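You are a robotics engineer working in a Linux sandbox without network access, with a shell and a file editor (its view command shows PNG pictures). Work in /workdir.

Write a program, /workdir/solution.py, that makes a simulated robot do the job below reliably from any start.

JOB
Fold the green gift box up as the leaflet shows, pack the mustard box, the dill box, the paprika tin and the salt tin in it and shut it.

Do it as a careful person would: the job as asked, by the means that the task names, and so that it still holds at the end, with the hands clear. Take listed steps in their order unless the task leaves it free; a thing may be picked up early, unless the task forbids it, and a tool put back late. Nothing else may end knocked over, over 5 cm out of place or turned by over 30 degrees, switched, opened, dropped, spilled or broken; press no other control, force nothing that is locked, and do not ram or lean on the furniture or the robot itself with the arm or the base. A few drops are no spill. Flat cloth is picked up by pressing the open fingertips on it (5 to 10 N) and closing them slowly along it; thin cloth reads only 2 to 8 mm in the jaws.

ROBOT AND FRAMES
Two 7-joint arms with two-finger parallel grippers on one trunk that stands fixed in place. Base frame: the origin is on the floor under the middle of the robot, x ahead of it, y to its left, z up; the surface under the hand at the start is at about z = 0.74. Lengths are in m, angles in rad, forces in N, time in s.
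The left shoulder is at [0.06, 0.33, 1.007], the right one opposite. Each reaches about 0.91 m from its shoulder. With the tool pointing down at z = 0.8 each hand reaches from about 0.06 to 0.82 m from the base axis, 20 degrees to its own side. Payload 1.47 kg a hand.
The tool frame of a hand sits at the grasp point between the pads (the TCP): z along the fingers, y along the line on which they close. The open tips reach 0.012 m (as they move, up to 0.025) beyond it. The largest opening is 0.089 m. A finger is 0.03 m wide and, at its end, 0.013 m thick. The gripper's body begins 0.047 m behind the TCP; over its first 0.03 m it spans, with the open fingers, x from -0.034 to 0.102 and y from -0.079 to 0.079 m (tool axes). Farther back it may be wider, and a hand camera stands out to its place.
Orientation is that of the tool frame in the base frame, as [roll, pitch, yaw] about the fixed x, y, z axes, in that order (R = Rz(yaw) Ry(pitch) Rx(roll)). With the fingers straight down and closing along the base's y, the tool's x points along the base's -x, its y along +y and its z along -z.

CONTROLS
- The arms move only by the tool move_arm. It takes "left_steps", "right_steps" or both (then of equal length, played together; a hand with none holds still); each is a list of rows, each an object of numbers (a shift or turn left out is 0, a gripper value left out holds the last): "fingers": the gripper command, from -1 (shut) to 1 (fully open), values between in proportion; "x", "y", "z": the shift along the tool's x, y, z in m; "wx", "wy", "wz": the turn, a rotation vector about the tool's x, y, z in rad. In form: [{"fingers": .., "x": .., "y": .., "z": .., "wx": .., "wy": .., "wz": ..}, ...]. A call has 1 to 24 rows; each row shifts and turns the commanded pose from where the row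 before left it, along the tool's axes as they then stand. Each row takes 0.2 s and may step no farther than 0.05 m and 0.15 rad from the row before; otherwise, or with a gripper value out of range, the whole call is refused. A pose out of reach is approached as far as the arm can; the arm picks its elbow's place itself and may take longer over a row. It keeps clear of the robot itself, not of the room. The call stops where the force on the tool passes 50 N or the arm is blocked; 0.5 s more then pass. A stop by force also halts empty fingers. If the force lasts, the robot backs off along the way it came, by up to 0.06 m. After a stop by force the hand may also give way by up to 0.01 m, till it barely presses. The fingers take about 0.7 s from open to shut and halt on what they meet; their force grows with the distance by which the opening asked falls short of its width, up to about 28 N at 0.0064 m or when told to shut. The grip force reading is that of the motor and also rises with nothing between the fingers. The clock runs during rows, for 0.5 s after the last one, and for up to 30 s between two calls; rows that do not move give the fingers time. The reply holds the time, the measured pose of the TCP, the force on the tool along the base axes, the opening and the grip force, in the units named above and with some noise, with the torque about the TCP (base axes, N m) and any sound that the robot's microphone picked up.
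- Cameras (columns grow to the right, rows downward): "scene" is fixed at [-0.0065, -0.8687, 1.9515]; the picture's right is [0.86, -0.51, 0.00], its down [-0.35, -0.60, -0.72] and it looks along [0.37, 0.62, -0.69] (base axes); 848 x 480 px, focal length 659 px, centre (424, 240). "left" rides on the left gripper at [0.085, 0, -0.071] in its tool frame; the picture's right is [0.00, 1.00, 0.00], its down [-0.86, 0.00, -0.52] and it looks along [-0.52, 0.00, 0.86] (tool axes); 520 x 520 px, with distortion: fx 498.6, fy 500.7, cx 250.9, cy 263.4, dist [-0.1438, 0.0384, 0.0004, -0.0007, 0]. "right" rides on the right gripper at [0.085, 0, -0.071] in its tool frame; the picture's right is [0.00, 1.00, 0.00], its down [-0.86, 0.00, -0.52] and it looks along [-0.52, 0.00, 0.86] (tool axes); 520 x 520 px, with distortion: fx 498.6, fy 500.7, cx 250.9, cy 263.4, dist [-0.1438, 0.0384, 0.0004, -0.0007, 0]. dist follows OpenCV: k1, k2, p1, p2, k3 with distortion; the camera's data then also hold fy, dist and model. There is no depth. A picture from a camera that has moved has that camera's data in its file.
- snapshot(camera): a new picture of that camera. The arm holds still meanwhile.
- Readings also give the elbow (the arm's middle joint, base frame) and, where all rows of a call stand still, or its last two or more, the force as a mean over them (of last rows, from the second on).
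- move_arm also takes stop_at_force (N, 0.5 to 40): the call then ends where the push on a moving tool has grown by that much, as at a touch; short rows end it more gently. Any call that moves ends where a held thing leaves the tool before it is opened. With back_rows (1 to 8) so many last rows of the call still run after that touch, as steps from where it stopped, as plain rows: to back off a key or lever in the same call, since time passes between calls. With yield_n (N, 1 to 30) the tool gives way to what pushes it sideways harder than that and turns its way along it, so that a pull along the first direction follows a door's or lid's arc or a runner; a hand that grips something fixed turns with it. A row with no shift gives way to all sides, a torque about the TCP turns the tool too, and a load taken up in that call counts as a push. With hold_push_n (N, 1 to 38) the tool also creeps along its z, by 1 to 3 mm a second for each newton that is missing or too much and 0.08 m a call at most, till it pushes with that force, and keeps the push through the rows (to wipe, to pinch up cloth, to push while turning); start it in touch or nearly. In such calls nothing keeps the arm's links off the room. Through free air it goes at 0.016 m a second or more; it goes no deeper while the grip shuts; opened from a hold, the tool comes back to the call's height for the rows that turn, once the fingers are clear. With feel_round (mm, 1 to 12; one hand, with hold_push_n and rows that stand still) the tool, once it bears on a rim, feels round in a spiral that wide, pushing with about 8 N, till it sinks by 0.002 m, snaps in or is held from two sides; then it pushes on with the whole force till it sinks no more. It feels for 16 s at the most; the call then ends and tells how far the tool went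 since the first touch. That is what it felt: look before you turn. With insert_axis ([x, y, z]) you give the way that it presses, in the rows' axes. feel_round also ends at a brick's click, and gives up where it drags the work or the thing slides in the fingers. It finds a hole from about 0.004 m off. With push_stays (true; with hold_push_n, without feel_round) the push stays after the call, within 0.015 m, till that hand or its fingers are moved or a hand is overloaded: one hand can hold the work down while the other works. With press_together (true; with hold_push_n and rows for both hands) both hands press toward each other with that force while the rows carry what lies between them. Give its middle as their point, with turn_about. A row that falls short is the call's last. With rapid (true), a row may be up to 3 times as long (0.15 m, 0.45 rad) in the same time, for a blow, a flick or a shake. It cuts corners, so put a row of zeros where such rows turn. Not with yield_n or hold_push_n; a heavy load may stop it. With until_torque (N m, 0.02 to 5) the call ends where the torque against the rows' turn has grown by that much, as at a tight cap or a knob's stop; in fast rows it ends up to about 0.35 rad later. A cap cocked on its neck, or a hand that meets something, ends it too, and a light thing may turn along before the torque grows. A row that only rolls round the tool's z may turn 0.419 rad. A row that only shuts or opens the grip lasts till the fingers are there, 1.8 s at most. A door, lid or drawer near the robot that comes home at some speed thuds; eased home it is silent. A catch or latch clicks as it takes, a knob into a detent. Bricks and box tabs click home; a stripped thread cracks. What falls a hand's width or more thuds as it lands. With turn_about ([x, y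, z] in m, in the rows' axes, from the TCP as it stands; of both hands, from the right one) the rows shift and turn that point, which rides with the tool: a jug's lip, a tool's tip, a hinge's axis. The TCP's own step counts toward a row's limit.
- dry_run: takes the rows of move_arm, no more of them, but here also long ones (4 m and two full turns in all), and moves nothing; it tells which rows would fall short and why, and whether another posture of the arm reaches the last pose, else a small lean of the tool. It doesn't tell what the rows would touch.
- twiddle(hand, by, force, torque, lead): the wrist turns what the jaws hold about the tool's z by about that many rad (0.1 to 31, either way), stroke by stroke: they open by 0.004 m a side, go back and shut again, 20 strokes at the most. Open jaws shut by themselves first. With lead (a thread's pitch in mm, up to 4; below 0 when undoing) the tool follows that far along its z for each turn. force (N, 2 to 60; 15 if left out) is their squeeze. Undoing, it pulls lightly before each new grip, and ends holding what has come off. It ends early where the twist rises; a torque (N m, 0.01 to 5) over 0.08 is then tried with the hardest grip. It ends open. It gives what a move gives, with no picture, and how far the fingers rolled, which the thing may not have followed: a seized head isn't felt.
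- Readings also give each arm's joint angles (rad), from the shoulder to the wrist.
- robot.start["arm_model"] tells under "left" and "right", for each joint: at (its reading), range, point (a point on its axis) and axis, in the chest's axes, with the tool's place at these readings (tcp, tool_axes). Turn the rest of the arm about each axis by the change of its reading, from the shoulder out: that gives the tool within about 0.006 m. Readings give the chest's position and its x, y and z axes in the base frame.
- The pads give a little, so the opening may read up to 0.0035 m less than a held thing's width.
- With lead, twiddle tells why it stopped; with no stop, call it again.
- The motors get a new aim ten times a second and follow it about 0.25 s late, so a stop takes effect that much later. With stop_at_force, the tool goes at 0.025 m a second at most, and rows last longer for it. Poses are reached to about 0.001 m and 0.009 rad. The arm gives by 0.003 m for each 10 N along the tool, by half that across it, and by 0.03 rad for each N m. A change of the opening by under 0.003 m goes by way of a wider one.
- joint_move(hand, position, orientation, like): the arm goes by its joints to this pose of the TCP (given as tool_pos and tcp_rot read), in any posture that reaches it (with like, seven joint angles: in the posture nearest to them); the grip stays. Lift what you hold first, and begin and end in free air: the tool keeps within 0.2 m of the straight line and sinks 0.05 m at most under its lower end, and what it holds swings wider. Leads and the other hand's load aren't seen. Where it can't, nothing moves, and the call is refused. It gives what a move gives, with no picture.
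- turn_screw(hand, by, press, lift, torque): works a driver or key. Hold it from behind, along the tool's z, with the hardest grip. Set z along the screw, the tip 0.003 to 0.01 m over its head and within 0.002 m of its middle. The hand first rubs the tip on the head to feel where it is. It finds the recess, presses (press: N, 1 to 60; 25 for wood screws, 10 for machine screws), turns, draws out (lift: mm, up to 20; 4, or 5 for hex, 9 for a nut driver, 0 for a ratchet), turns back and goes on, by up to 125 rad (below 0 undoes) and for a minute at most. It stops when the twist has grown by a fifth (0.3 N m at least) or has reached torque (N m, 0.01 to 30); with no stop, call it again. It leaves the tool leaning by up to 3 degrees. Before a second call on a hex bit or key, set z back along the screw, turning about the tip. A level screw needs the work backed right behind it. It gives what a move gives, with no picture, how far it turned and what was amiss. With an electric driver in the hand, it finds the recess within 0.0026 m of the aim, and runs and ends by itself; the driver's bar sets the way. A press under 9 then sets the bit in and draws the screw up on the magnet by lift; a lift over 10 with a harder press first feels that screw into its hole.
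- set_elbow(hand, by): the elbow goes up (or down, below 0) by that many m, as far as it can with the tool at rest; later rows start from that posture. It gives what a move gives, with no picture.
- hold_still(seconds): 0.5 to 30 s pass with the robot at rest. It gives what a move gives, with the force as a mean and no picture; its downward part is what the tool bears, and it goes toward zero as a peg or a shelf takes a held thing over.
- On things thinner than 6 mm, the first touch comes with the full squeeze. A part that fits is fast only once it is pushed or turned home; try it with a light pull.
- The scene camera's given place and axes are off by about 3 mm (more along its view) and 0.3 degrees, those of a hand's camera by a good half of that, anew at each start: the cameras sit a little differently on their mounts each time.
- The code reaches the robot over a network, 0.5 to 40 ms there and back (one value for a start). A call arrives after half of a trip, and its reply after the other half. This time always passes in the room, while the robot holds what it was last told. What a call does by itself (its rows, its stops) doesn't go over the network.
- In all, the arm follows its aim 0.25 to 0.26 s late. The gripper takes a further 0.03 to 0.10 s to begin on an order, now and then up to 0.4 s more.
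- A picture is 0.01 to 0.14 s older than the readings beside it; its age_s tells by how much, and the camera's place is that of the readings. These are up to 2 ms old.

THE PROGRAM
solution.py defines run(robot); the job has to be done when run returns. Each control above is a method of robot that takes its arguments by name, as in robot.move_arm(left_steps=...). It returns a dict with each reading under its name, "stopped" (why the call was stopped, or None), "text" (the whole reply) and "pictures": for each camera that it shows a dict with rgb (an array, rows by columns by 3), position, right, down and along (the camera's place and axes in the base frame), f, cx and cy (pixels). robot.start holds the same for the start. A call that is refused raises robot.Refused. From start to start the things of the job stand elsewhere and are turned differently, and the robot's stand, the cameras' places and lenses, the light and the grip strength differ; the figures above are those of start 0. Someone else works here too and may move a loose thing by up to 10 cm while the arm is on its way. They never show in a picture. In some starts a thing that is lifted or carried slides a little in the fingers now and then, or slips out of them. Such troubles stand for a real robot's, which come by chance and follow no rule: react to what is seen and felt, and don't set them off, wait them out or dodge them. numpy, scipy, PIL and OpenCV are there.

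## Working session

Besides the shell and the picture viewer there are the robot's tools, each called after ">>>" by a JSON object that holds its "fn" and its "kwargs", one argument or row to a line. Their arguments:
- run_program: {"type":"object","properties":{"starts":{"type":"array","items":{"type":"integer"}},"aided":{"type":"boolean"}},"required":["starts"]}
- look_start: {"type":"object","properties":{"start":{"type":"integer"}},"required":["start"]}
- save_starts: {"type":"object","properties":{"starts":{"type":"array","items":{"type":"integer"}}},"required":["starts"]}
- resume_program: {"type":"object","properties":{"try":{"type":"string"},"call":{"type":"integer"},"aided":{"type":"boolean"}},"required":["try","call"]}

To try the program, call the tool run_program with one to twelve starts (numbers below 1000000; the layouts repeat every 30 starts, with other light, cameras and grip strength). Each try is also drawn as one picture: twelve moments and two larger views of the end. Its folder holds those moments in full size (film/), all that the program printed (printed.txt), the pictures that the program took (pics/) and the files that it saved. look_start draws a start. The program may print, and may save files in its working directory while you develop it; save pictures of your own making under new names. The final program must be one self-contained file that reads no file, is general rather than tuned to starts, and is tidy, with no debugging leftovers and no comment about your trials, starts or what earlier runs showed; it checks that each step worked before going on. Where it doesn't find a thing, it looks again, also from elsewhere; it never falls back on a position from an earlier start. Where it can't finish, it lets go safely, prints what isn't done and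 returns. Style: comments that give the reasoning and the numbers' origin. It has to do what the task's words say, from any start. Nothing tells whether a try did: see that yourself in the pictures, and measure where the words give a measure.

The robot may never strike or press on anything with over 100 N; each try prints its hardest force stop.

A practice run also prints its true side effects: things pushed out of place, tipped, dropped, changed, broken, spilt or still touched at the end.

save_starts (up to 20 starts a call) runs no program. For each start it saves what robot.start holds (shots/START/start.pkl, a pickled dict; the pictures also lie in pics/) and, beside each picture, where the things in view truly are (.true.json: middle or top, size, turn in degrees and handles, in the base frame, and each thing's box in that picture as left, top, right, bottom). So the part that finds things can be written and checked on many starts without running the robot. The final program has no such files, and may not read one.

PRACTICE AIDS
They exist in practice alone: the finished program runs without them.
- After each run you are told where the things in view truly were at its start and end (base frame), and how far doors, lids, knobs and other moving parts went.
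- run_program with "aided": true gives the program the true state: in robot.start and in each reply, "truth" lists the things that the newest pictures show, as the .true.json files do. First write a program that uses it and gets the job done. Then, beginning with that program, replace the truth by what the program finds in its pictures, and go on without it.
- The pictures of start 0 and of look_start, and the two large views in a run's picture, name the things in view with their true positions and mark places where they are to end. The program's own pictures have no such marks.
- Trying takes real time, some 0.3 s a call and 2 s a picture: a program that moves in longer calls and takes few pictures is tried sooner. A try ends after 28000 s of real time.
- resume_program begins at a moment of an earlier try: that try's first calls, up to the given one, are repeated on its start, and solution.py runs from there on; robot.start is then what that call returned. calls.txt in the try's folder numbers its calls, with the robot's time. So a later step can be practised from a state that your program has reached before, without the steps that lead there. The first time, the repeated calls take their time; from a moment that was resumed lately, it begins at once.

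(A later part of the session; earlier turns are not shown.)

```bash
cd /workdir && cat src/a_geometry.py src/b_arms.py
```

```text
import itertools
import math
import re
from collections import namedtuple

import cv2
import numpy as np
from scipy.optimize import least_squares
from scipy.spatial.transform import Rotation

# ---------------------------------------------------------------------------
# Geometry. Lengths are in mm and angles in degrees; only the class Arms talks
# to the robot in m and rad.
# ---------------------------------------------------------------------------

UP = np.array([0.0, 0.0, 1.0])
OTHER = {"left": "right", "right": "left"}

# A pose of the TCP, and the opening that goes with it (None: as it is).
Pose = namedtuple("Pose", "p R opening", defaults=[None])


class Failed(Exception):
    """A step could not be done."""


def sin(a):
    return math.sin(math.radians(a))


def cos(a):
    return math.cos(math.radians(a))


def wrap(a):
    return (a + 180) % 360 - 180


def vec(*v):
    return np.array(v, float)


def unit(v):
    return np.asarray(v, float) / np.linalg.norm(v)


def turn(axis, angle):
    return cv2.Rodrigues(unit(axis) * math.radians(angle))[0]


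def turn_between(R0, R1):
    """The rotation vector (rad, in the axes of R0) that leads from R0 to R1."""
    return Rotation.from_matrix(R0.T @ R1).as_rotvec()


def axes(z, x):
    """Tool axes with the fingers along z and the camera as near to x as can be."""
    z = unit(z)
    x = unit(np.asarray(x, float) - z * np.dot(x, z))
    return np.column_stack([x, np.cross(z, x), z])


def leaning(towards, angle):
    """The fingers' direction when the wrist leans from upright towards a level direction."""
    return -unit([towards[0], towards[1], 0]) * sin(angle) - UP * cos(angle)


def tip_length(opening):
    """How far the tips stand beyond the TCP. They ride on 55 mm links: 12 mm open, 24.5 mm shut."""
    return math.sqrt(55 ** 2 - (opening / 2 - 9) ** 2) - 29.76


def shifted(pose, by):
    return pose._replace(p=pose.p + by)


def backed(pose, by):
    """The pose drawn back along its own fingers."""
    return shifted(pose, -by * pose.R[:, 2])


# ---------------------------------------------------------------------------
# The blank, measured in rectified pictures. Box axes: u to the right, v towards
# the lid, w up, from the middle of the floor's underside.
# ---------------------------------------------------------------------------

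CARD = 3.0                          # thickness; the creases lie half way up
HALF_U, HALF_V = 98.0, 56.5         # creases round the floor
WALL = 61.0                         # height of front and back wall
EAR_U = 95.0                        # creases of the ears
SIDE, STRIP, INNER = 61.5, 6.8, 59.2    # outer wall, wall top, inner wall
LID, TUCK = 110.0, 54.5
WING_U = 87.5                       # creases of the lid's wings
FLAP_U = HALF_U + SIDE + STRIP + INNER      # end of a flat side flap
TUCK_V = HALF_V + WALL + LID + TUCK         # end of the flat tuck flap

# A panel hangs on its parent by a crease; `out` is the way it points while flat.
Panel = namedtuple("Panel", "parent crease out outline")


def blank_panels():
    def mirrored(half):
        return half + [(-u, v) for u, v in reversed(half)]

    top_v, lid_v = HALF_V + WALL, HALF_V + WALL + LID
    notch = [(11 * cos(a), 11 * sin(a) - top_v) for a in (0, 30, 60, 80)]
    panels = {
        "floor": Panel(None, None, None, mirrored([(HALF_U, -HALF_V), (HALF_U, HALF_V)])),
        "front": Panel("floor", (0, -HALF_V), (0, -1), mirrored([(EAR_U, -HALF_V), (EAR_U, -top_v)] + notch)),
        "back": Panel("floor", (0, HALF_V), (0, 1), mirrored([(EAR_U, HALF_V), (EAR_U, top_v)])),
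        "lid": Panel("back", (0, top_v), (0, 1), mirrored([(WING_U, top_v), (WING_U, lid_v)])),
        "tuck": Panel("lid", (0, lid_v), (0, 1),
                      mirrored([(82.5, lid_v), (82.5, 262), (80, 272), (72.5, 279.5), (62.5, TUCK_V)])),
    }
    ear = [(EAR_U, 59.5), (143.5, 59.5), (147.5, 63.5), (147.5, 100), (123, 114.5), (EAR_U, 114.5)]
    wing = [(WING_U, 121), (100, 124), (120, 140), (139.5, 168), (139.5, 203), (WING_U, 221)]
    for s in (-1, 1):
        for wall, f in (("front", -1), ("back", 1)):
            panels[wall + " ear", s] = Panel(wall, (s * EAR_U, 0), (s, 0), [(s * u, f * v) for u, v in ear])
        panels["wing", s] = Panel("lid", (s * WING_U, 0), (s, 0), [(s * u, v) for u, v in wing])
        parent, u = "floor", HALF_U
        for name, width, half in (("outer", SIDE, 57.5), ("strip", STRIP, 53.5), ("inner", INNER, 50.5)):
            outline = [(s * u, -half), (s * (u + width), -half), (s * (u + width), half), (s * u, half)]
            panels[name, s] = Panel(parent, (s * u, 0), (s, 0), outline)
            parent, u = (name, s), u + width
    return panels


PANELS = blank_panels()


class Box:
    """Where the box lies and how far each crease is folded (0 is flat, inwards counts up)."""

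    def __init__(self, x, y, yaw, table, folds=None):
        self.x, self.y, self.yaw, self.table = x, y, yaw, table
        self.folds = dict(folds or {})
        self.origin = vec(x, y, table)
        self.R = turn(UP, yaw)

    def at(self, x, y, yaw):
        return Box(x, y, yaw, self.table, self.folds)

    def folded(self, folds):
        return Box(self.x, self.y, self.yaw, self.table, {**self.folds, **folds})

    def to_base(self, points):
        return np.asarray(points, float) @ self.R.T + self.origin

    def from_base(self, points):
        return (np.asarray(points, float) - self.origin) @ self.R

    def frames(self):
        """For each panel (R, t), which take its points on the flat blank to the base frame."""
        frames = {"floor": (self.R, self.origin)}
        for name, panel in PANELS.items():
            if panel.parent:
                R, t = frames[panel.parent]
                crease = vec(*panel.crease, CARD / 2)
                fold = turn((panel.out[1], -panel.out[0], 0), self.folds.get(name, 0.0))
                frames[name] = (R @ fold, t + R @ (crease - fold @ crease))
        return frames

    def pose(self, point, z, x, opening, spot=(0, 0)):
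        """The pose that puts a spot of the fingertips (tool x, y) on a point; all in box axes."""
        R = self.R @ axes(z, x)
        return Pose(self.to_base(point) - R @ vec(*spot, tip_length(opening)), R, opening)


# ---------------------------------------------------------------------------
# The arms: their reach, the room they take, and their moves.
# ---------------------------------------------------------------------------

class Chain:
    """The kinematics of one arm, from the model that the robot gives."""

    def __init__(self, model, chest, chest_axes):
        A = np.array(chest_axes, float).T
        self.zero = np.array(model["at"])
        self.limits = np.array(model["range"])
        self.points = 1000 * (np.array(model["point"]) @ A.T + chest)
        self.axes = np.array([unit(A @ a) for a in model["axis"]])
        self.tcp = 1000 * (A @ model["tcp"] + chest)
        self.R = Rotation.from_matrix(A @ np.array(model["tool_axes"]).T).as_matrix()
        self.shoulder = self.points[0]

    def forward(self, q):
        """The TCP's pose, and each joint's place and axis."""
        R, t = np.eye(3), np.zeros(3)
        points, joint_axes = np.zeros((7, 3)), np.zeros((7, 3))
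        for i in range(7):
            points[i], joint_axes[i] = R @ self.points[i] + t, R @ self.axes[i]
            Ri = cv2.Rodrigues(self.axes[i] * (q[i] - self.zero[i]))[0]
            R, t = R @ Ri, t + R @ (self.points[i] - Ri @ self.points[i])
        return Pose(R @ self.tcp + t, R @ self.R), points, joint_axes

    def near(self, pose, q):
        """Joint angles for the pose, found from q, with the elbow up; None if there are none."""
        q = np.array(q, float)
        for i in range(50):
            now, points, joint_axes = self.forward(q)
            miss = np.r_[(pose.p - now.p) / 1000, 0.3 * now.R @ turn_between(now.R, pose.R)]
            J = np.vstack([np.cross(joint_axes, now.p - points).T / 1000, 0.3 * joint_axes.T])
            inverse = J.T @ np.linalg.inv(J @ J.T + 1e-4 * np.eye(6))
            step = inverse @ miss
            if i < 35:      # the spare freedom goes to untwisting the upper arm, which lifts the elbow
                step -= 0.5 * q[2] * (np.eye(7) - inverse @ J)[:, 2]
            size = np.abs(step).max()
            if size < 2e-3:
                break
            q = np.clip(q + step * min(1, 0.4 / size), self.limits[:, 0] + 0.1, self.limits[:, 1] - 0.1)
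        return q if np.linalg.norm(miss) < 1e-3 else None

    def strain(self, q):
        """Low for an easy posture: elbow up and bent, wrist away from its stops."""
        return (2 * abs(q[2]) + 0.3 * abs(q[4]) + 0.1 * abs(q[6]) + 3 * max(0, abs(q[6]) - 2.4)
                + 3 * max(0, 0.95 - q[3]) + 2 * max(0, 0.3 - q[5]))

    def solve(self, pose):
        """The easiest posture for the pose, or None."""
        d = pose.p - 250 * pose.R[:, 2] - self.shoulder
        if np.linalg.norm(d) > 740:     # upper arm 293, forearm 351, wrist offset 76
            return None
        swing = math.atan2(d[1], d[0]) * self.axes[0][2]
        found = [self.near(pose, [swing, 0.2, 0, 1.8, 0, 1.2, roll]) for roll in (-1.6, 1.6)]
        return min((q for q in found if q is not None), key=self.strain, default=None)

    def follow(self, poses):
        """Postures along a path, or None if some part of it is out of reach."""
        postures = [self.solve(poses[0])]
        for pose in poses[1:]:
            if postures[-1] is not None:
                postures.append(self.near(pose, postures[-1]))
        return None if postures[-1] is None else postures

    def balls(self, q, opening):
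        """Balls (x, y, z, radius) that fill out the hand, the wrist and the forearm."""
        pose, points, _ = self.forward(q)
        h, t = opening / 2, tip_length(opening)
        hand = [(0, 0, -160, 48), (0, 0, -220, 52), (-40, 0, -98, 27), (88, 0, -85, 22), (60, 0, -105, 15)]
        for s in (-1, 1):
            hand += [(0, s * (h + 4), t - 12, 14), (0, s * (h + 8), t - 34, 16), (0, s * (h + 19), t - 54, 16),
                     (0, s * 68, -54, 14), (0, s * 64, -78, 18), (0, s * 24, -72, 27), (0, s * 16, -112, 38)]
        hand = np.array(hand, float)
        hand[:, :3] = hand[:, :3] @ pose.R.T + pose.p
        forearm = [[*(points[5] + k * (points[3] - points[5])), 55] for k in np.linspace(0, 1, 5)]
        return np.vstack([hand, forearm])


# A block is something to keep clear of: its middle, its axes and its half sizes.
Block = namedtuple("Block", "middle R half")


def card_blocks(box):
    blocks = []
    for name, (R, t) in box.frames().items():
        outline = np.array(PANELS[name].outline)
        low, high = np.r_[outline.min(0), 0], np.r_[outline.max(0), CARD]
        blocks.append(Block(R @ (low + high) / 2 + t, R, (high - low) / 2))
    return blocks


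def gap_to_blocks(balls, blocks):
    middles, Rs, halves = (np.array(part) for part in zip(*blocks))
    local = np.einsum("bnj,bjk->bnk", balls[None, :, :3] - middles[:, None], Rs)
    outside = np.maximum(np.abs(local) - halves[:, None], 0)
    return (np.linalg.norm(outside, axis=2) - balls[:, 3]).min()


def gap_between(balls, others):
    apart = np.linalg.norm(balls[:, None, :3] - others[None, :, :3], axis=2)
    return (apart - balls[:, 3:] - others[:, 3]).min()


class Arms:
    """Turns paths of poses into the robot's rows and keeps track of where the arms are aimed."""

    def __init__(self, robot):
        self.robot = robot
        self.reading = start = robot.start
        self.chains = {hand: Chain(start["arm_model"][hand], start["chest position"], start["chest axes"])
                       for hand in OTHER}
        self.aim = {hand: self.pose(hand) for hand in OTHER}
        self.unsure = set()     # hands whose aim the robot has moved by itself

    def pose(self, hand):
        R = Rotation.from_euler("xyz", self.reading[hand + "_tcp_rot"]).as_matrix()
        return Pose(1000 * np.array(self.reading[hand + "_tool_pos"]), R)

    def opening(self, hand):
        return 1000 * self.reading[hand + "_opening"]

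    def tip(self, hand):
        pose = self.pose(hand)
        return pose.p + pose.R[:, 2] * tip_length(self.opening(hand))

    def force(self, hand):
        return np.array(self.reading.get(hand + "_mean force", self.reading[hand + "_ft_force"]))

    def joints(self, hand):
        return np.array(self.reading[hand + "_joint angles"])

    def balls(self, hand):
        return self.chains[hand].balls(self.joints(hand), self.opening(hand))

    def steps(self, hand, path, speed):
        """The path cut into poses a row apart: `speed` mm and 0.14 rad at most (the robot allows 0.15)."""
        last, steps = self.aim[hand], []
        for pose in path:
            w = turn_between(last.R, pose.R)
            n = max(1, math.ceil(np.linalg.norm(pose.p - last.p) / speed), math.ceil(np.linalg.norm(w) / 0.14))
            for k in np.arange(1, n + 1) / n:
                steps.append(Pose(last.p + k * (pose.p - last.p), last.R @ cv2.Rodrigues(k * w)[0], pose.opening))
            last = pose
        return steps

    def send(self, hand, steps, **options):
        """One call of move_arm. Returns why it stopped, or None."""
        rows, last = [], self.aim[hand]
        for pose in steps:
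            values = np.r_[last.R.T @ (pose.p - last.p) / 1000, turn_between(last.R, pose.R)]
            rows.append(dict(zip(("x", "y", "z", "wx", "wy", "wz"), values.tolist())))
            if pose.opening is not None:
                rows[-1]["fingers"] = float(np.clip(pose.opening / 44.5 - 1, -1, 1))
            last = pose
        self.reading = self.robot.move_arm(**{hand + "_steps": rows}, **options)
        stopped = self.reading["stopped"]
        if stopped or hand in self.unsure:
            self.aim[hand] = self.pose(hand)
            self.unsure.discard(hand)
        else:
            self.aim[hand] = Pose(last.p, last.R)
        return stopped

    def move(self, hand, path, speed=45, holding=False):
        """Follows the path. Card that both fingers touched counts as a held thing, and the robot
        halts when it leaves them; unless something is meant to be held, the move then goes on."""
        steps = self.steps(hand, path, speed)
        while steps:
            stopped = self.send(hand, steps[:24])
            if not stopped:
                steps = steps[24:]
            elif "held thing" in stopped and not holding:
                row = re.search(r"row (\d+)", stopped)
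                steps = self.steps(hand, steps[min(int(row.group(1)) if row else 24, 24, len(steps)) - 1:], speed)
            else:
                raise Failed(f"the {hand} hand was {stopped}")

    def push(self, hand, path, direction, newtons, stay=False):
        """Follows a short path while pushing along a direction with a steady force."""
        aim, now = self.aim[hand], self.pose(hand)
        steps = self.steps(hand, path, 45)
        options = {"push_stays": True} if stay else {}
        stopped = self.send(hand, steps, hold_push_n=newtons, insert_axis=(aim.R.T @ direction).tolist(), **options)
        if not stopped:
            # While it pushes, the arm is soft: its aim lies 1 mm deeper for each newton.
            now = self.pose(hand)
            self.aim[hand] = Pose(now.p + direction * max(0, -self.force(hand) @ direction), steps[-1].R)
            self.unsure.add(hand)
        return stopped

    def touch(self, hand, pose, newtons=2):
        """Creeps towards the pose; true if something was met on the way."""
        return bool(self.send(hand, self.steps(hand, [pose], 3)[:24], stop_at_force=newtons))

    def grip(self, hand, opening):
        """Sets the fingers and returns the opening at which they came to rest."""
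        self.move(hand, [self.aim[hand]._replace(opening=opening)])
        return self.opening(hand)

    def wait(self, seconds):
        self.reading = self.robot.hold_still(seconds=seconds)

    def travel(self, hand, goal, blocks, posture=None):
        """Goes through free air to the pose, clear of the blocks and of the other arm.

        The way is planned in joint angles, so that the wrist unwinds the right way round and
        the elbow stays up; it is then sent as rows."""
        chain, others = self.chains[hand], self.balls(OTHER[hand])
        opening = max(self.opening(hand), goal.opening or 0)
        first, last = self.joints(hand), chain.solve(goal) if posture is None else posture
        if last is None:
            raise Failed(f"the {hand} hand cannot reach {goal.p.round()}")

        def between(q0, q1):
            n = math.ceil(max(np.abs(q1 - q0).max() / 0.1, 1))
            return [q0 + (q1 - q0) * k / n for k in range(1, n + 1)]

        def gap(q):
            balls = chain.balls(q, opening)
            return min(gap_to_blocks(balls, blocks), gap_between(balls, others) - 15)

        def drawn_back(q):
            """The posture itself, and ones with the hand higher and nearer to the shoulder."""
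            pose = chain.forward(q)[0]
            home = unit((chain.shoulder - pose.p) * [1, 1, 0])
            found = [chain.near(shifted(pose, UP * up + home * back), q)
                     for up, back in ((90, 20), (60, 120), (180, 60), (260, 140))]
            return [q] + [v for v in found if v is not None]

        def length(way):
            return sum(np.abs(b - a).max() for a, b in zip(way, way[1:]))

        # The ends may lie closer to the work than the 25 mm wanted on the way.
        wanted = min(25, gap(first) - 3, gap(last) - 3)
        ways = sorted(([first, a, b, last] for a in drawn_back(first) for b in drawn_back(last)), key=length)
        for way in ways:
            postures = [q for a, b in zip(way, way[1:]) if a is not b for q in between(a, b)]
            if all(gap(q) >= wanted for q in postures):
                break
        else:
            raise Failed(f"no free way for the {hand} hand to {goal.p.round()}")
        path = [chain.forward(q)[0]._replace(opening=goal.opening) for q in postures[:-1]]
        self.move(hand, thinned(self.aim[hand], path + [goal]))


def thinned(start, path):
    """Leaves out poses of a dense path as long as each row stays within the robot's limits."""
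    kept = [start]
    for pose, following in zip(path, path[1:]):
        if (np.linalg.norm(following.p - kept[-1].p) > 45
                or np.linalg.norm(turn_between(kept[-1].R, following.R)) > 0.14):
            kept.append(pose)
    return kept[1:] + path[-1:]
```

```bash
cd /workdir && cat src/d_steps.py src/z_dev.py dev/x1.py dev/mk.sh dev/lg.sh dev/fake.py
```

```text
# ---------------------------------------------------------------------------
# The steps of the job.
# ---------------------------------------------------------------------------

U, V = vec(1, 0, 0), vec(0, 1, 0)
SET = 0.59          # a crease keeps this share of the angle that it is held at ...
DWELL = 6.0         # ... once it has been held for this many seconds
FACE = 15.0         # half the width of a finger


def on_arc(radius, angle, outside=0.0):
    """(away from the box, up) from a crease, for a point of its flap, `outside` mm off the middle layer."""
    return radius * cos(angle) + outside * sin(angle), CARD / 2 + radius * sin(angle) - outside * cos(angle)


def holder_pose(box, u, v, towards, lean, camera=1):
    """Shut fingers standing on the floor with their lowest edge at (u, v), the wrist leaning away."""
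    towards = unit([*towards, 0])
    return box.pose((u, v, CARD), leaning(towards, lean), camera * towards, 0, (camera * FACE, 0))


def front_finger(box, u, camera, out, w):
    """Upright shut fingers, with the foot of their inner face `out` mm before the front crease."""
    return box.pose((u, -HALF_V - out, w), -UP, camera * V, 0, (camera * FACE, 0))


def back_finger(box, out, w, lean):
    return box.pose((0, HALF_V + out, w), leaning(V, lean), -V, 0, (FACE, 0))


def lid_grip(box, wall, lid, camera, opening, u=0):
    """The fingers over the tuck flap and on to the lid, for these slopes of back wall and lid."""
    out, w = on_arc(WALL, wall)
    along = vec(0, cos(lid), sin(lid))
    R = box.R @ axes(-along, camera * U)
    # The gripper's body begins 47 mm behind the TCP; it stays 4 mm off the tuck's edge.
    return Pose(box.to_base(vec(u, HALF_V + out, w) + along * (LID + TUCK - 43)), R, opening)


def wall_grip(box, camera, opening):
    return box.pose((0, -HALF_V, 30), -UP, camera * U, 0)._replace(opening=opening)


class Job:
    def __init__(self, robot):
        self.arms = Arms(robot)
        self.box = None
        self.room = []

    def blocks(self):
        return card_blocks(self.box) + self.room

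    def fold(self, name, angle):
        self.box = self.box.folded({name: angle})

    def reach(self, hand, pose, back=50, posture=None):
        """Travels to a place behind the pose and comes up to it along the fingers."""
        self.arms.travel(hand, backed(pose, back), self.blocks(), posture)
        self.arms.move(hand, [pose], 25)

    def withdraw(self, hand, by=70):
        self.arms.move(hand, [backed(self.arms.aim[hand], by)])

    def park(self, hand):
        side = 1 if hand == "left" else -1
        self.arms.travel(hand, Pose(vec(400, 400 * side, 1030), axes(-UP, U)), self.blocks())

    def hold_down(self, hand, pose, newtons):
        self.reach(hand, shifted(pose, 2 * UP))
        self.arms.push(hand, [self.arms.aim[hand]] * 5, -UP, newtons, stay=True)
        self.note("held", hand)

    def raise_front(self, worker, u, camera, holder, holding):
        arms, box = self.arms, self.box

        def finger(out, w):
            return front_finger(box, u, camera, out, w)

        self.reach(worker, finger(WALL + 6, 8))
        self.hold_down(holder, holding, 30)
        arms.move(worker, [finger(WALL + 5, 0.6)], 5)
        arms.push(worker, [arms.aim[worker]] * 5, box.R @ V, 12)
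        self.note("edge", worker)
        for a0, a1 in ((0, 10), (10, 25), (25, 40), (40, 55)):
            def edge(a):
                return box.R @ vec(0, -WALL * cos(a), WALL * sin(a))
            path = [shifted(arms.aim[worker], edge(a) - edge(a0)) for a in np.linspace(a0, a1, 5)[1:]]
            arms.push(worker, path, -unit(edge((a0 + a1) / 2)), 12 if a1 < 50 else 8)
            self.note("arc", worker)
        arms.move(worker, [finger(22, 50), finger(10, 48), finger(0, 48)], 8)
        self.note("90", worker)
        arms.move(worker, [finger(*on_arc(50, a, CARD / 2)) for a in (105, 120, 135)], 8)
        self.note("135", worker)
        arms.move(worker, [finger(-52, 38), finger(-62, 32)], 6)
        arms.wait(DWELL)
        self.note("149", worker)
        arms.move(worker, [finger(-50, 45), finger(-25, 54), finger(15, 54), finger(25, 110)], 15)
        self.fold("front", 87)
        self.note("rest", worker)

    def carry(self, hand, camera, places):
        arms = self.arms
        self.reach(hand, wall_grip(self.box, camera, 45), 60)
        self.note("grip %.1f" % arms.grip(hand, 0), hand)
        path = []
        for place in places:
            start = vec(self.box.x, self.box.y, self.box.yaw)
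            n = math.ceil(max(abs(place[2] - start[2]) / 7.5, np.linalg.norm(place[:2] - start[:2]) / 20, 1))
            path += [wall_grip(self.box.at(*(start + (place - start) * k / n)), camera, 0) for k in range(1, n + 1)]
            self.box = self.box.at(*place)
        arms.move(hand, path, holding=True)
        arms.grip(hand, 45)
        self.withdraw(hand)
        self.note("carried", hand)

    def raise_back(self):
        arms, box = self.arms, self.box
        far = TUCK_V - HALF_V
        self.reach("left", back_finger(box, far + 6, 8, 0))
        self.hold_down("right", holder_pose(box, 0, 0, (0, -1), 15), 20)
        arms.move("left", [back_finger(box, far + 5, 0.6, 0)], 5)
        inwards = box.R @ -V
        arms.push("left", [arms.aim["left"]] * 4, inwards, 4)
        self.note("edge", "left")
        last = back_finger(box, far, 0.6, 0)
        for way in (((6, 0), (12, 6), (18, 12)), ((23, 20), (28, 28), (30, 36))):
            poses = [back_finger(box, far, w, lean) for w, lean in way]
            arms.push("left", [shifted(pose, arms.aim["left"].p - last.p) for pose in poses], inwards, 4)
            last = poses[-1]
            self.note("lift", "left")
        arms.move("left", [back_finger(box, far - 8, 30, 45), back_finger(box, far - 24, 30, 55)], 6)
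        self.note("under", "left")
        for angles in ((15, 25, 35, 45), (55, 65, 75, 85, 95)):
            arms.move("left", [back_finger(box, *on_arc(195, a, CARD / 2), 55) for a in angles], 20)
            self.note("arc", "left")
        arms.wait(3)
        self.note("top", "left")
        arms.move("left", [back_finger(box, *on_arc(200, a, CARD / 2), 55) for a in (80, 65, 50, 40)]
                  + [back_finger(box, *on_arc(260, 40), 55)], 30)
        self.fold("back", 54)
        self.note("rest", "left")
        self.withdraw("right", 100)
        self.park("right")

    def crease_back(self, camera=1):
        arms, box = self.arms, self.box
        slope = box.folds["back"]
        self.reach("left", lid_grip(box, slope, slope, camera, 70), 70)
        self.note("grip %.1f" % arms.grip("left", 0), "left")
        for way in (((70, 70), (85, 85), (100, 100), (112, 112)), ((122, 108), (132, 100)), ((140, 95), (149, 92))):
            arms.move("left", [lid_grip(box, wall, lid, camera, 0) for wall, lid in way], 15, holding=True)
            self.note("walk", "left")
        arms.wait(DWELL)
        self.note("top", "left")
        way = ((140, 92), (128, 90), (115, 85), (100, 75), (87, 62))
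        arms.move("left", [lid_grip(box, wall, lid, camera, 0) for wall, lid in way], 15, holding=True)
        self.note("back", "left")
        arms.grip("left", 60)
        self.withdraw("left")
        self.box = box.folded({"back": 87, "lid": -28})
        self.note("rest", "left")


import os, time
np.set_printoptions(precision=1, suppress=True, linewidth=170)
START = int(os.getcwd().split('start')[-1]) if 'start' in os.getcwd() else -1
def log(*a):
    with open('log.txt', 'a') as f: print(*a, file=f)
NAMES = {'front wall': 'front', 'back wall': 'back', 'lid': 'lid', 'tuck flap': 'tuck'}
for s_, n_ in ((-1, 'left'), (1, 'right')):
    for a_, b_ in (('front ear', 'front ear'), ('back ear', 'back ear'), ('lid wing', 'wing'), ('outer wall', 'outer'), ('wall top', 'strip'), ('inner wall', 'inner')):
        NAMES[n_ + ' ' + a_] = (b_, s_)
class Spy:
    """passes calls on, collects truth"""
    def __init__(s, robot):
        s.r = robot; s.start = dict(robot.start); s.Refused = robot.Refused; s.truth = {}; s.n = 0
        for k, v in FIXED.items(): s.start.setdefault(k, v)
        s.take(robot.start)
    def take(s, r):
        s.fresh = []
        for t in r.get('truth', []):
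            n = t['name'].replace('green gift box ', ''); s.truth[n] = t; s.fresh.append(n)
        for line in r.get('text', '').split('\n'):
            if 'sound' in line or 'heard' in line: log('   SOUND', line[:150])
        return r
    def __getattr__(s, name):
        def f(**kw):
            s.n += 1
            return s.take(getattr(s.r, name)(**kw))
        return f
class Dev(Job):
    def __init__(s, robot):
        s.spy = Spy(robot); Job.__init__(s, s.spy)
        s.room = [Block(vec(750, 0, 700), np.eye(3), vec(400, 900, 40))]
    def true_box(s, folds=None):
        T = s.spy.truth; b = T['green gift box']
        f = dict(s.box.folds) if s.box else {}
        f.update(folds or {})
        for n in s.spy.fresh:
            if n in NAMES: f[NAMES[n]] = T[n]['now']
        s.box = Box(1000 * b['centre'][0], 1000 * b['centre'][1], b['yaw'], 740., f)
    def note(s, tag, h):
        a = s.arms; B = s.box; T = s.spy.truth; b = T.get('green gift box', {})
        pos = B.from_base(1000 * np.array(b['centre'])) if b else 0
        log('%d %s t%.0f %s' % (s.spy.n, tag, a.reading['t'], h[0]), B.from_base(a.tip(h)), 'e', (a.pose(h).p - a.aim[h].p) @ B.R, 'F', a.force(h) @ B.R, 'o%.1f' % a.opening(h), 'j3 %.1f' % a.joints(h)[2],
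            'box', pos.round().astype(int), '%.0f' % wrap(b.get('yaw', 0) - B.yaw), b.get('tilt'),
            ' '.join('%s=%.0f' % (''.join(w[0] for w in n.split()), T[n]['now']) for n in s.spy.fresh if abs(T[n].get('now', 0)) >= 0.5))
    def snap(s, c): return s.spy.snapshot(camera=c)['pictures'][c]
    def view(s, h, target, towards, lean=20, dist=260):
        """look at a box point with a hand camera"""
        B = s.box; d = B.R @ leaning(towards, lean)      # viewing direction
        for sg in (1, -1):
            x0 = B.R @ unit([*towards, 0]) * sg
            R = axes(d, x0) @ turn(V, 31.2)
            pose = Pose(B.to_base(target) - d * dist - R @ vec(85, 0, -71), R, 89)
            if s.arms.chains[h].solve(pose) is not None: break
        s.arms.travel(h, pose, s.blocks()); s.snap(h); s.note('view', h)
def run(robot):
    j = Dev(robot)
    try: experiment(j)
    except Failed as e:
        log('FAILED', e)
    j.snap('scene')
def experiment(j):
    j.true_box()
    j.raise_front('right', 40, -1, 'left', holder_pose(j.box, -40, 35, (-0.5, 1), 25))
    j.withdraw('left', 100); j.park('left'); j.true_box()
    j.carry('right', 1, [vec(540, 120, 0)]); j.snap('right'); j.snap('scene'); j.true_box()
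    j.raise_back(); j.snap('scene'); j.true_box()
    j.crease_back(); j.snap('scene')
#!/bin/bash
# mk.sh experiment.py : dev build
cd /workdir; cat src/[a-h]_*.py src/y_fixed.py src/z_dev.py $1 > solution.py; python -c "import ast;ast.parse(open('solution.py').read())"; date +%T
#!/bin/bash
cd /workdir; n=$(ls runs | tail -1 | cut -c1-3); for d in runs/${n}_*; do echo $d; cut -c1-${1:-170} $d/log.txt; grep -A12 Traceback $d/printed.txt; done; date +%T
# kinematic stand-in for the robot: checks reach and row limits offline
import pickle, numpy as np, cv2, json, glob, os, sys
from scipy.spatial.transform import Rotation as Rot
class Fake:
    class Refused(Exception): pass
    def __init__(s, S, start):
        s.S=S; s.start=pickle.load(open(f'/workdir/shots/{start}/start.pkl','rb')); s.r={k:v for k,v in s.start.items() if k not in('pictures',)}
        T={}
        for f in glob.glob(f'/workdir/shots/{start}/pics/*.true.json'):
            d=json.load(open(f)); d=d if isinstance(d,list) else d.get('things',d)
            for t in d: T[t['name']]=t
        s.start['truth']=list(T.values()); s.T=T
        s.ch={h:S['Chain'](s.start['arm_model'][h],s.start['chest position'],s.start['chest axes']) for h in('left','right')}
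        s.trace=[]; s.hook=None
    def move_arm(s,left_steps=None,right_steps=None,**kw):
        for h,rows in(('left',left_steps),('right',right_steps)):
            if not rows: continue
            assert len(rows)<=24
            p=np.array(s.r[h+'_tool_pos']);R=Rot.from_euler('xyz',s.r[h+'_tcp_rot']).as_matrix();q=np.array(s.r[h+'_joint angles'])
            for r in rows:
                d=np.array([r.get(k,0) for k in'xyz']);w=np.array([r.get('w'+k,0) for k in'xyz'])
                assert np.linalg.norm(d)<=0.05 and np.linalg.norm(w)<=0.15,(d,w)
                p=p+R@d;R=R@cv2.Rodrigues(w)[0]
                q1=s.ch[h].near(s.S['Pose'](p*1000,R),q)
                if q1 is None: print('  UNREACHABLE',h,p.round(3),q.round(2))
                else:
                    if np.abs(q1-q).max()>0.5: print('  jump',h,p.round(3),(q1-q).round(2))
                    q=q1
                if 'fingers' in r: s.r[h+'_opening']=(r['fingers']+1)*0.0445
                s.r['t']+=0.2
                if s.hook: s.hook(h,p*1000,R,s.r[h+'_opening']*1000,q)
            s.r[h+'_tool_pos']=p;s.r[h+'_tcp_rot']=Rot.from_matrix(R).as_euler('xyz');s.r[h+'_joint angles']=q
            s.r[h+'_ft_force']=[0,0,0]
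        s.r['t']+=0.5
        return dict(s.r,stopped=None,text='')
    def hold_still(s,seconds): s.r['t']+=seconds; return dict(s.r,stopped=None,text='')
    def snapshot(s,camera): return dict(pictures={camera:None},text='')
if __name__=='__main__':
    S={}; exec(open('/workdir/solution.py').read(),S); S['log']=print if len(sys.argv)>2 else (lambda *a: print(*a) if a[0]=='FAILED' else 0)
    S['START']=int(sys.argv[1])
    def tb(s,folds=None):
        if s.box is None: b=s.spy.truth['green gift box']; s.box=S['Box'](1000*b['centre'][0],1000*b['centre'][1],b['yaw'],740.,folds)
    S['Dev'].true_box=tb
    f=Fake(S,int(sys.argv[1])); S['run'](f); print('t',f.r['t'])
```

>>> {"fn": "run_program", "kwargs": {
  "starts": [16],
  "aided": true
}}

```text
start 16: the program ran to its end; ended at 123 s after 59 calls; force stops 0; side effects: none; picture: runs/015_start16/film.png
truly, at the start (base frame, m): green gift box middle [0.526, 0.138, 0.741], turned 35.0 degrees; mustard box middle [0.627, -0.094, 0.753], turned -41.0 degrees; green gift box inside top [0.524, 0.141, 0.743], turned 35.0 degrees; dill box middle [0.66, -0.232, 0.753], turned -41.0 degrees; paprika tin middle [0.713, -0.178, 0.753], turned -50.0 degrees; salt tin middle [0.574, -0.148, 0.753], turned -50.0 degrees; green gift box left back ear middle [0.379, 0.138, 0.741], turned to 0.0 degrees (shut 90.0, open 0.0); green gift box back wall middle [0.476, 0.209, 0.741], turned to -0.0 degrees (shut 90.0, open 0.0); green gift box left outer wall middle [0.421, 0.063, 0.741], turned to -0.0 degrees (shut 90.0, open 0.0); green gift box left lid wing middle [0.337, 0.216, 0.741], turned to -0.0 degrees (shut 90.0, open 0.0); green gift box lid middle [0.426, 0.279, 0.741], turned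 to -0.0 degrees (shut 90.0, open 0.0); green gift box left wall top middle [0.393, 0.044, 0.741], turned to -0.0 degrees (shut 90.0, open 0.0); green gift box left inner wall middle [0.366, 0.024, 0.741], turned to -0.0 degrees (shut 90.0, open 0.0); green gift box left front ear middle [0.478, -0.001, 0.741], turned to -0.0 degrees (shut 90.0, open 0.0); green gift box front wall middle [0.576, 0.067, 0.741], turned to 0.0 degrees (shut 90.0, open 0.0); green gift box right back ear middle [0.574, 0.277, 0.741], turned to 0.0 degrees (shut 90.0, open 0.0)
truly, at the end (base frame, m): green gift box middle [0.534, 0.132, 0.741], turned 36.0 degrees; mustard box middle [0.627, -0.094, 0.753], turned -41.0 degrees; green gift box inside top [0.531, 0.136, 0.743], turned 36.0 degrees; dill box middle [0.66, -0.232, 0.753], turned -41.0 degrees; paprika tin middle [0.713, -0.178, 0.753], turned -50.0 degrees; salt tin middle [0.574, -0.148, 0.753], turned -50.0 degrees; green gift box tuck flap middle [0.446, 0.254, 0.913], turned to 0.3 degrees (shut 90.0, open 0.0); green gift box lid middle [0.473, 0.216, 0.846], turned to -20.1 degrees (shut 90.0, open 0.0); green gift box right lid wing middle [0.562, 0.281, 0.846], turned to 0.0 degrees (shut 90.0, open 0.0); green gift box left lid wing middle [0.384, 0.152, 0.846], turned to -0.0 degrees (shut 90.0, open 0.0); green gift box back wall middle [0.496, 0.184, 0.771], turned to 75.3 degrees (shut 90.0, open 0.0); green gift box right back ear middle [0.593, 0.255, 0.77], turned to -1.0 degrees (shut 90.0, open 0.0); green gift box left back ear middle [0.399, 0.114, 0.77], turned to -1.0 degrees (shut 90.0, open 0.0); green gift box right outer wall middle [0.638, 0.208, 0.742], turned to 0.4 degrees (shut 90.0, open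 0.0); green gift box left outer wall middle [0.429, 0.057, 0.742], turned to 0.0 degrees (shut 90.0, open 0.0); green gift box right wall top middle [0.666, 0.228, 0.742], turned to -0.0 degrees (shut 90.0, open 0.0)
truly, parts that move: green gift box left back ear turns from 90 (shut) to 0 (open) degrees: 0 at the start, -5.5 to 0.1 on the way, -1 at the end; green gift box back wall turns from 90 (shut) to 0 (open) degrees: -0 at the start, -0 to 138.4 on the way, 75.3 at the end; green gift box left outer wall turns from 90 (shut) to 0 (open) degrees: -0 at the start, -0 to 0.1 on the way, 0 at the end; green gift box left lid wing turns from 90 (shut) to 0 (open) degrees: -0 at the start, -0 to -0 on the way, -0 at the end; green gift box lid turns from 90 (shut) to 0 (open) degrees: -0 at the start, -47.6 to 12.1 on the way, -20.1 at the end; green gift box left wall top turns from 90 (shut) to 0 (open) degrees: -0 at the start, -0 to -0 on the way, -0 at the end; green gift box left inner wall turns from 90 (shut) to 0 (open) degrees: -0 at the start, -0 to -0 on the way, -0 at the end; green gift box left front ear turns from 90 (shut) to 0 (open) degrees: -0 at the start, -0 to -0 on the way, 0 at the end
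```

```bash
cd /workdir && dev/lg.sh 200; ls runs/015_start16 runs/015_start16/pics
```

```text
runs/015_start16
8 held t28 l [-32.7  20.9   8.6] e [ 0.  0. 23.] F [-4.9  7.2 22.9] o0.0 j3 0.2 box [ 0 -1  1] 0 0 
10 edge t30 r [  39.1 -133.1    2.4] e [-0.  -7.1  0. ] F [ 0.3 -7.1  0.3] o0.1 j3 -0.6 box [ 0 -1  1] 0 0 
11 arc t31 r [  39.3 -131.8   11.9] e [ -0.  -11.4   1. ] F [  1.3 -11.5  -1.1] o0.1 j3 -0.6 box [ 1 -1  1] 0 0 fw=9
12 arc t33 r [  39.1 -126.1   28.5] e [ -0.  -11.3   3.6] F [  1.6 -12.1   1. ] o0.1 j3 -0.6 box [ 1 -1  1] 1 0 fw=26
13 arc t34 r [  39.4 -115.    43.8] e [  0.  -10.    6.4] F [ -2.  -11.1   4.8] o0.1 j3 -0.6 box [ 1 -1  1] 1 0 fw=43
14 arc t35 r [ 39.4 -93.4  52.9] e [ 0.  -0.1  0.1] F [ 0.4 -0.4 -0.2] o0.1 j3 -0.6 box [ 1 -1  1] 1 0 fw=23
15 90 t38 r [ 40.8 -72.4  47.1] e [0. 0. 0.] F [-0.2 -0.5  0.1] o0.1 j3 -0.6 box [ 1 -1  1] 1 0 fw=23
16 135 t39 r [ 38.9 -37.4  37.4] e [-1.1 -0.2 -0.5] F [-0.9 -0.   0. ] o0.1 j3 -0.6 box [ 1 -1  1] 1 0 fw=23
18 149 t47 r [ 40.5 -10.1  32.1] e [ 0.6 -0.6  0.1] F [ 0.  -0.  -0.1] o0.1 j3 -0.6 box [ 2 -1  1] 1 0 fw=23
19 rest t50 r [ 38.4 -97.5 109.4] e [-1.7 -1.  -0.6] F [-0.4  0.3  0.1] o0.1 j3 -0.6 box [ 2 -1  1] 1 0 fw=23
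25 grip 0.0 t64 r [ -0.9 -57.2  28.3] e [-0.9 -0.7 -1.7] F [-0.1 -0.1  0.2] o0.0 j3 -0.3 box [0 0 2] 0 0 fw=23
28 carried t68 r [ -0.6 -59.3  99.1] e [-0.6 -2.8 -1.9] F [ 0.9  0.6 -0.1] o45.1 j3 -0.5 box [-13  18   2] 36 0 fw=23
35 held t77 r [ 2.2 14.1  6.3] e [ 0.   0.  14.3] F [-5.  -0.6 14.3] o0.1 j3 -0.4 box [1 0 1] 0 0 fw=23
37 edge t80 l [  1.2 296.9  -1.2] e [0.  0.7 0. ] F [-0.1  0.7  0.2] o0.0 j3 -0.2 box [1 0 1] 0 0 fw=23
38 lift t81 l [  0.5 294.6  12.9] e [-0.   3.3  0. ] F [-0.1  3.3 -0.8] o0.0 j3 -0.4 box [ 2 -1  1] 0 0 bw=2 fw=23 l=3
39 lift t82 l [  0.7 288.3  20.9] e [0.  4.4 0. ] F [-0.9  4.4 -0.1] o0.0 j3 -1.0 box [ 2 -2  1] 0 0 tf=1 bw=4 fw=23 l=5
40 under t84 l [  0.1 271.5  17.7] e [0. 0. 0.] F [-0.3  1.3 -0.7] o0.0 j3 -1.1 box [ 3 -3  1] 0 0 tf=2 bw=6 fw=23 l=5
41 arc t86 l [ -0.7 203.7 126.1] e [-0.7 -0.4  0.1] F [ 0.2  0.5 -1.2] o0.0 j3 -0.8 box [ 3 -3  1] 0 0 tf=4 bw=36 fw=23 l=12
42 arc t88 l [  0.4  48.1 183.1] e [ 0.4 -1.5 -0.5] F [0.6 1.5 0.1] o0.0 j3 -0.5 box [ 3 -2  1] 0 0 tf=3 bw=87 l=10 fw=23
43 top t92 l [  0.4  48.7 183.2] e [ 0.4 -0.9 -0.4] F [0.3 0.9 0.4] o0.0 j3 -0.5 box [ 3 -2  1] 0 0 tf=3 bw=88 l=10 fw=23
44 rest t94 l [  0.6 263.1 156.3] e [ 0.5 -1.2  0. ] F [-0.5 -0.4 -0.6] o0.0 j3 -0.8 box [ 3 -2  1] 0 0 bw=42 tf=1 fw=23 l=1
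50 grip 3.2 t106 l [  2.5 172.  107.2] e [ 2.5 -1.2 -0.5] F [ 0.1 -0.   0.2] o3.2 j3 -0.3 box [-1 -1  2] 0 0 bw=42
51 walk t110 l [  2.5  -5.1 150.5] e [ 2.5 -2.4  2.7] F [-0.3 -0.5  5.9] o2.7 j3 0.3 box [  0 -16   1] 0 0 tf=0 l=11 bw=101 fw=22
52 walk t111 l [  2.7  -6.4 150.7] e [ 2.6 -5.4  8.6] F [-0.6 -2.3 15.3] o4.2 j3 0.4 box [  0 -16   1] 0 0 tf=-5 l=-6 bw=111 fw=22
53 walk t112 l [  2.5  -6.  139.3] e [ 2.4 -6.5  9.7] F [-0.9 -2.1 14.6] o3.2 j3 0.4 box [  0 -15   1] 0 0 tf=-1 l=-44 bw=136 fw=22 rbe=-1 lbe=-1
54 top t118 l [  2.4  -5.5 137.8] e [ 2.3 -6.   8.2] F [-0.7 -3.1 13.1] o3.2 j3 0.4 box [  0 -15   1] 0 0 l=-48 bw=138 fw=22 rbe=-6 lbe=-6
55 back t121 l [  1.7 104.5 147.2] e [ 1.7 -0.6 -0.6] F [ 0.4 -0.   0.3] o2.9 j3 0.1 box [-1 -7  2] 0 0 l=-20 bw=81 rbe=-1 lbe=-1 fw=22
57 rest t123 l [  2.9 137.8 212.8] e [ 2.9 -1.9 -0. ] F [-0.3 -0.9  0.2] o59.7 j3 0.1 box [-1 -7  1] 0 0 l=-20 bw=75 rbe=-1 lbe=-1
11:11:02
runs/015_start16:
calls.txt
film
film.png
log.txt
pics
printed.txt
solution.py

runs/015_start16/pics:
000_left.json
000_left.png
000_right.json
000_right.png
000_scene.json
000_scene.png
038_right.json
038_right.png
039_scene.json
039_scene.png
061_scene.json
061_scene.png
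075_scene.json
075_scene.png
076_scene.json
076_scene.png
```

View /workdir/runs/015_start16/film.png

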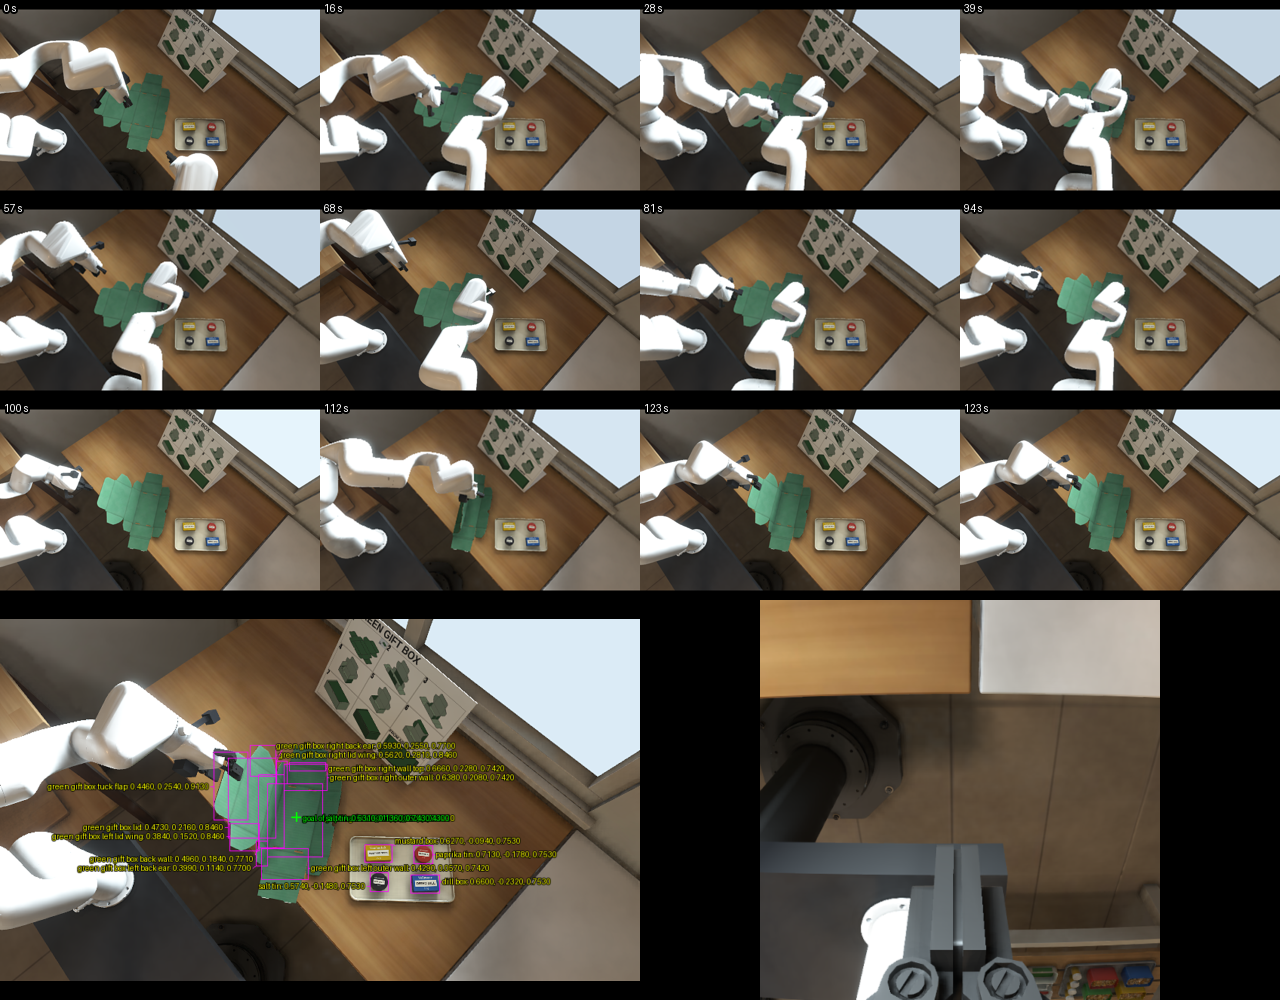

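```bash
cd /workdir && head -c 2500 runs/015_start16/calls.txt; cat dev/e6.py
```

```text
1 5.5 s move_arm
2 9.2 s move_arm
3 10.1 s move_arm
4 16.1 s move_arm
5 21.5 s move_arm
6 25.3 s move_arm
7 26.2 s move_arm
8 27.7 s move_arm
9 28.6 s move_arm
10 30.1 s move_arm
11 31.4 s move_arm
12 32.8 s move_arm
13 34.1 s move_arm
14 35.4 s move_arm
15 37.6 s move_arm
16 39.3 s move_arm
17 40.8 s move_arm
18 47.3 s hold_still
19 50.0 s move_arm
20 51.1 s move_arm
21 56.6 s move_arm
22 57.9 s move_arm
23 61.6 s move_arm
24 63.5 s move_arm
25 64.5 s move_arm
26 66.1 s move_arm
27 67.2 s move_arm
28 68.1 s move_arm
29 68.1 s snapshot
30 68.1 s snapshot
31 71.0 s move_arm
32 71.9 s move_arm
33 74.6 s move_arm
34 75.7 s move_arm
35 77.2 s move_arm
36 78.2 s move_arm
37 79.5 s move_arm
38 80.6 s move_arm
39 81.7 s move_arm
40 83.5 s move_arm
41 85.5 s move_arm
42 88.1 s move_arm
43 91.6 s hold_still
44 94.3 s move_arm
45 95.4 s move_arm
46 99.7 s move_arm
47 99.7 s snapshot
48 103.7 s move_arm
49 104.8 s move_arm
50 106.1 s move_arm
51 110.0 s move_arm
52 111.0 s move_arm
53 111.9 s move_arm
54 118.4 s hold_still
55 121.1 s move_arm
56 122.4 s move_arm
57 123.4 s move_arm
58 123.4 s snapshot
59 123.4 s snapshot
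def run(robot):
    g=Rig(robot); P=g.P
    B=g.B=g.box()
    if START in (16,46):
        zl=(0,-sind(30),-cosd(30))
        F=lambda v,w,lean=0: P(0,v,w,(0,sind(lean),-cosd(lean)),(0,-1,0),30,(-15,0))
        g.jm('right',*F(-130,80)[:2])
        g.jm('left',*P(0,33,100,zl,o=80,off=(15,0))[:2])
        g.go(left=[P(0,33,60,zl,o=80,off=(15,0)),P(0,33,6,zl,o=80,off=(15,0))])
        g.go(left=[g.cmd['left']]*5,hold_push_n=33,insert_axis=[float(x) for x in g.cmd['left'][1].T@[0,0,-1]],push_stays=True); g.pr('press','left',B); B=g.B=g.box()
        g.go(right=[F(-125,8)]); g.go(right=[F(-122,0.5),F(-118,0.5)],step=0.003); g.pr('near','right',B)
        g.go(right=[g.cmd['right']]*3,hold_push_n=12,insert_axis=[-1,0,0]); g.pr('push','right',B)
        a0=0
        for a1 in (10,25,40,55):
            p,R=g.cmd['right']; am=(a0+a1)/2
            e=lambda a: B[1]@np.array([0,-0.061*cosd(a),0.061*sind(a)])
            ax=R.T@(-e(am)/0.061)
            g.go(right=[(p+e(a)-e(a0),R) for a in np.linspace(a0,a1,5)[1:]],hold_push_n=12,insert_axis=[float(x) for x in ax]); g.pr('arc%d'%a1,'right',B); a0=a1
        arc=lambda a,lean,r=50: F(-56.5-r*cosd(a)-1.5*sind(a),1.5+r*sind(a)-1.5*cosd(a),lean)
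        g.go(right=[arc(70,20),arc(80,30),arc(90,35)],step=0.01); g.still(2); g.pr('90','right',B); g.pr('   ','left',B)
        def cyc(top,hold=1.0):
            g.go(right=[arc(a,35) for a in list(range(60,top,15))+[top]]); g.still(hold); g.pr('top%d'%top,'right',B)
            g.go(right=[arc(a,35) for a in range(top-15,50,-15)]+[F(-115,35,35)]); g.pr('  rest','right',B)
        g.go(right=[F(-115,35,35)]); g.pr('  rest','right',B)
        if START==16:
            for top in (110,130,145,160,172): cyc(top)
        else:
            cyc(130); cyc(130,10); cyc(130); g.still(10); g.pr('later','right',B)
    else:
        zr=(0,sind(30),-cosd(30))
        g.jm('right',*P(0,-60,100,zr,(0,-1,0),80,(15,0))[:2])
        F=lambda v,w,lean=0: P(0,v,w,(0,-sind(lean),-cosd(lean)),(0,1,0),0,(-15,0))
        g.jm('left',*F(292,100)[:2])
        g.go(left=[F(292,60),F(292,8)],right=[P(0,-30,6,zr,(0,-1,0),80,(15,0))])
        g.go(right=[g.cmd['right']]*4,hold_push_n=20,insert_axis=[float(x) for x in g.cmd['right'][1].T@[0,0,-1]],push_stays=True); g.pr('press','right',B); B=g.B=g.box()
        g.snap('left')
        g.go(left=[F(288,0.5),F(283,0.5)],step=0.003); g.pr('near','left',B)
        g.go(left=[g.cmd['left']]*3,hold_push_n=5,insert_axis=[-1,0,0]); g.pr('push','left',B); g.snap('scene')
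        a0=0
        for a1 in (5,10,20,30,40,50,60):
            p,R=g.cmd['left']; am=(a0+a1)/2
            e=lambda a: B[1]@np.array([0,0.226*cosd(a),0.226*sind(a)])
            ax=R.T@(-e(am)/0.226)
            g.go(left=[(p+e(a)-e(a0),R) for a in np.linspace(a0,a1,7)[1:]],hold_push_n=4,insert_axis=[float(x) for x in ax]); g.pr('arc%d'%a1,'left',B); a0=a1
    g.snap('scene')
```

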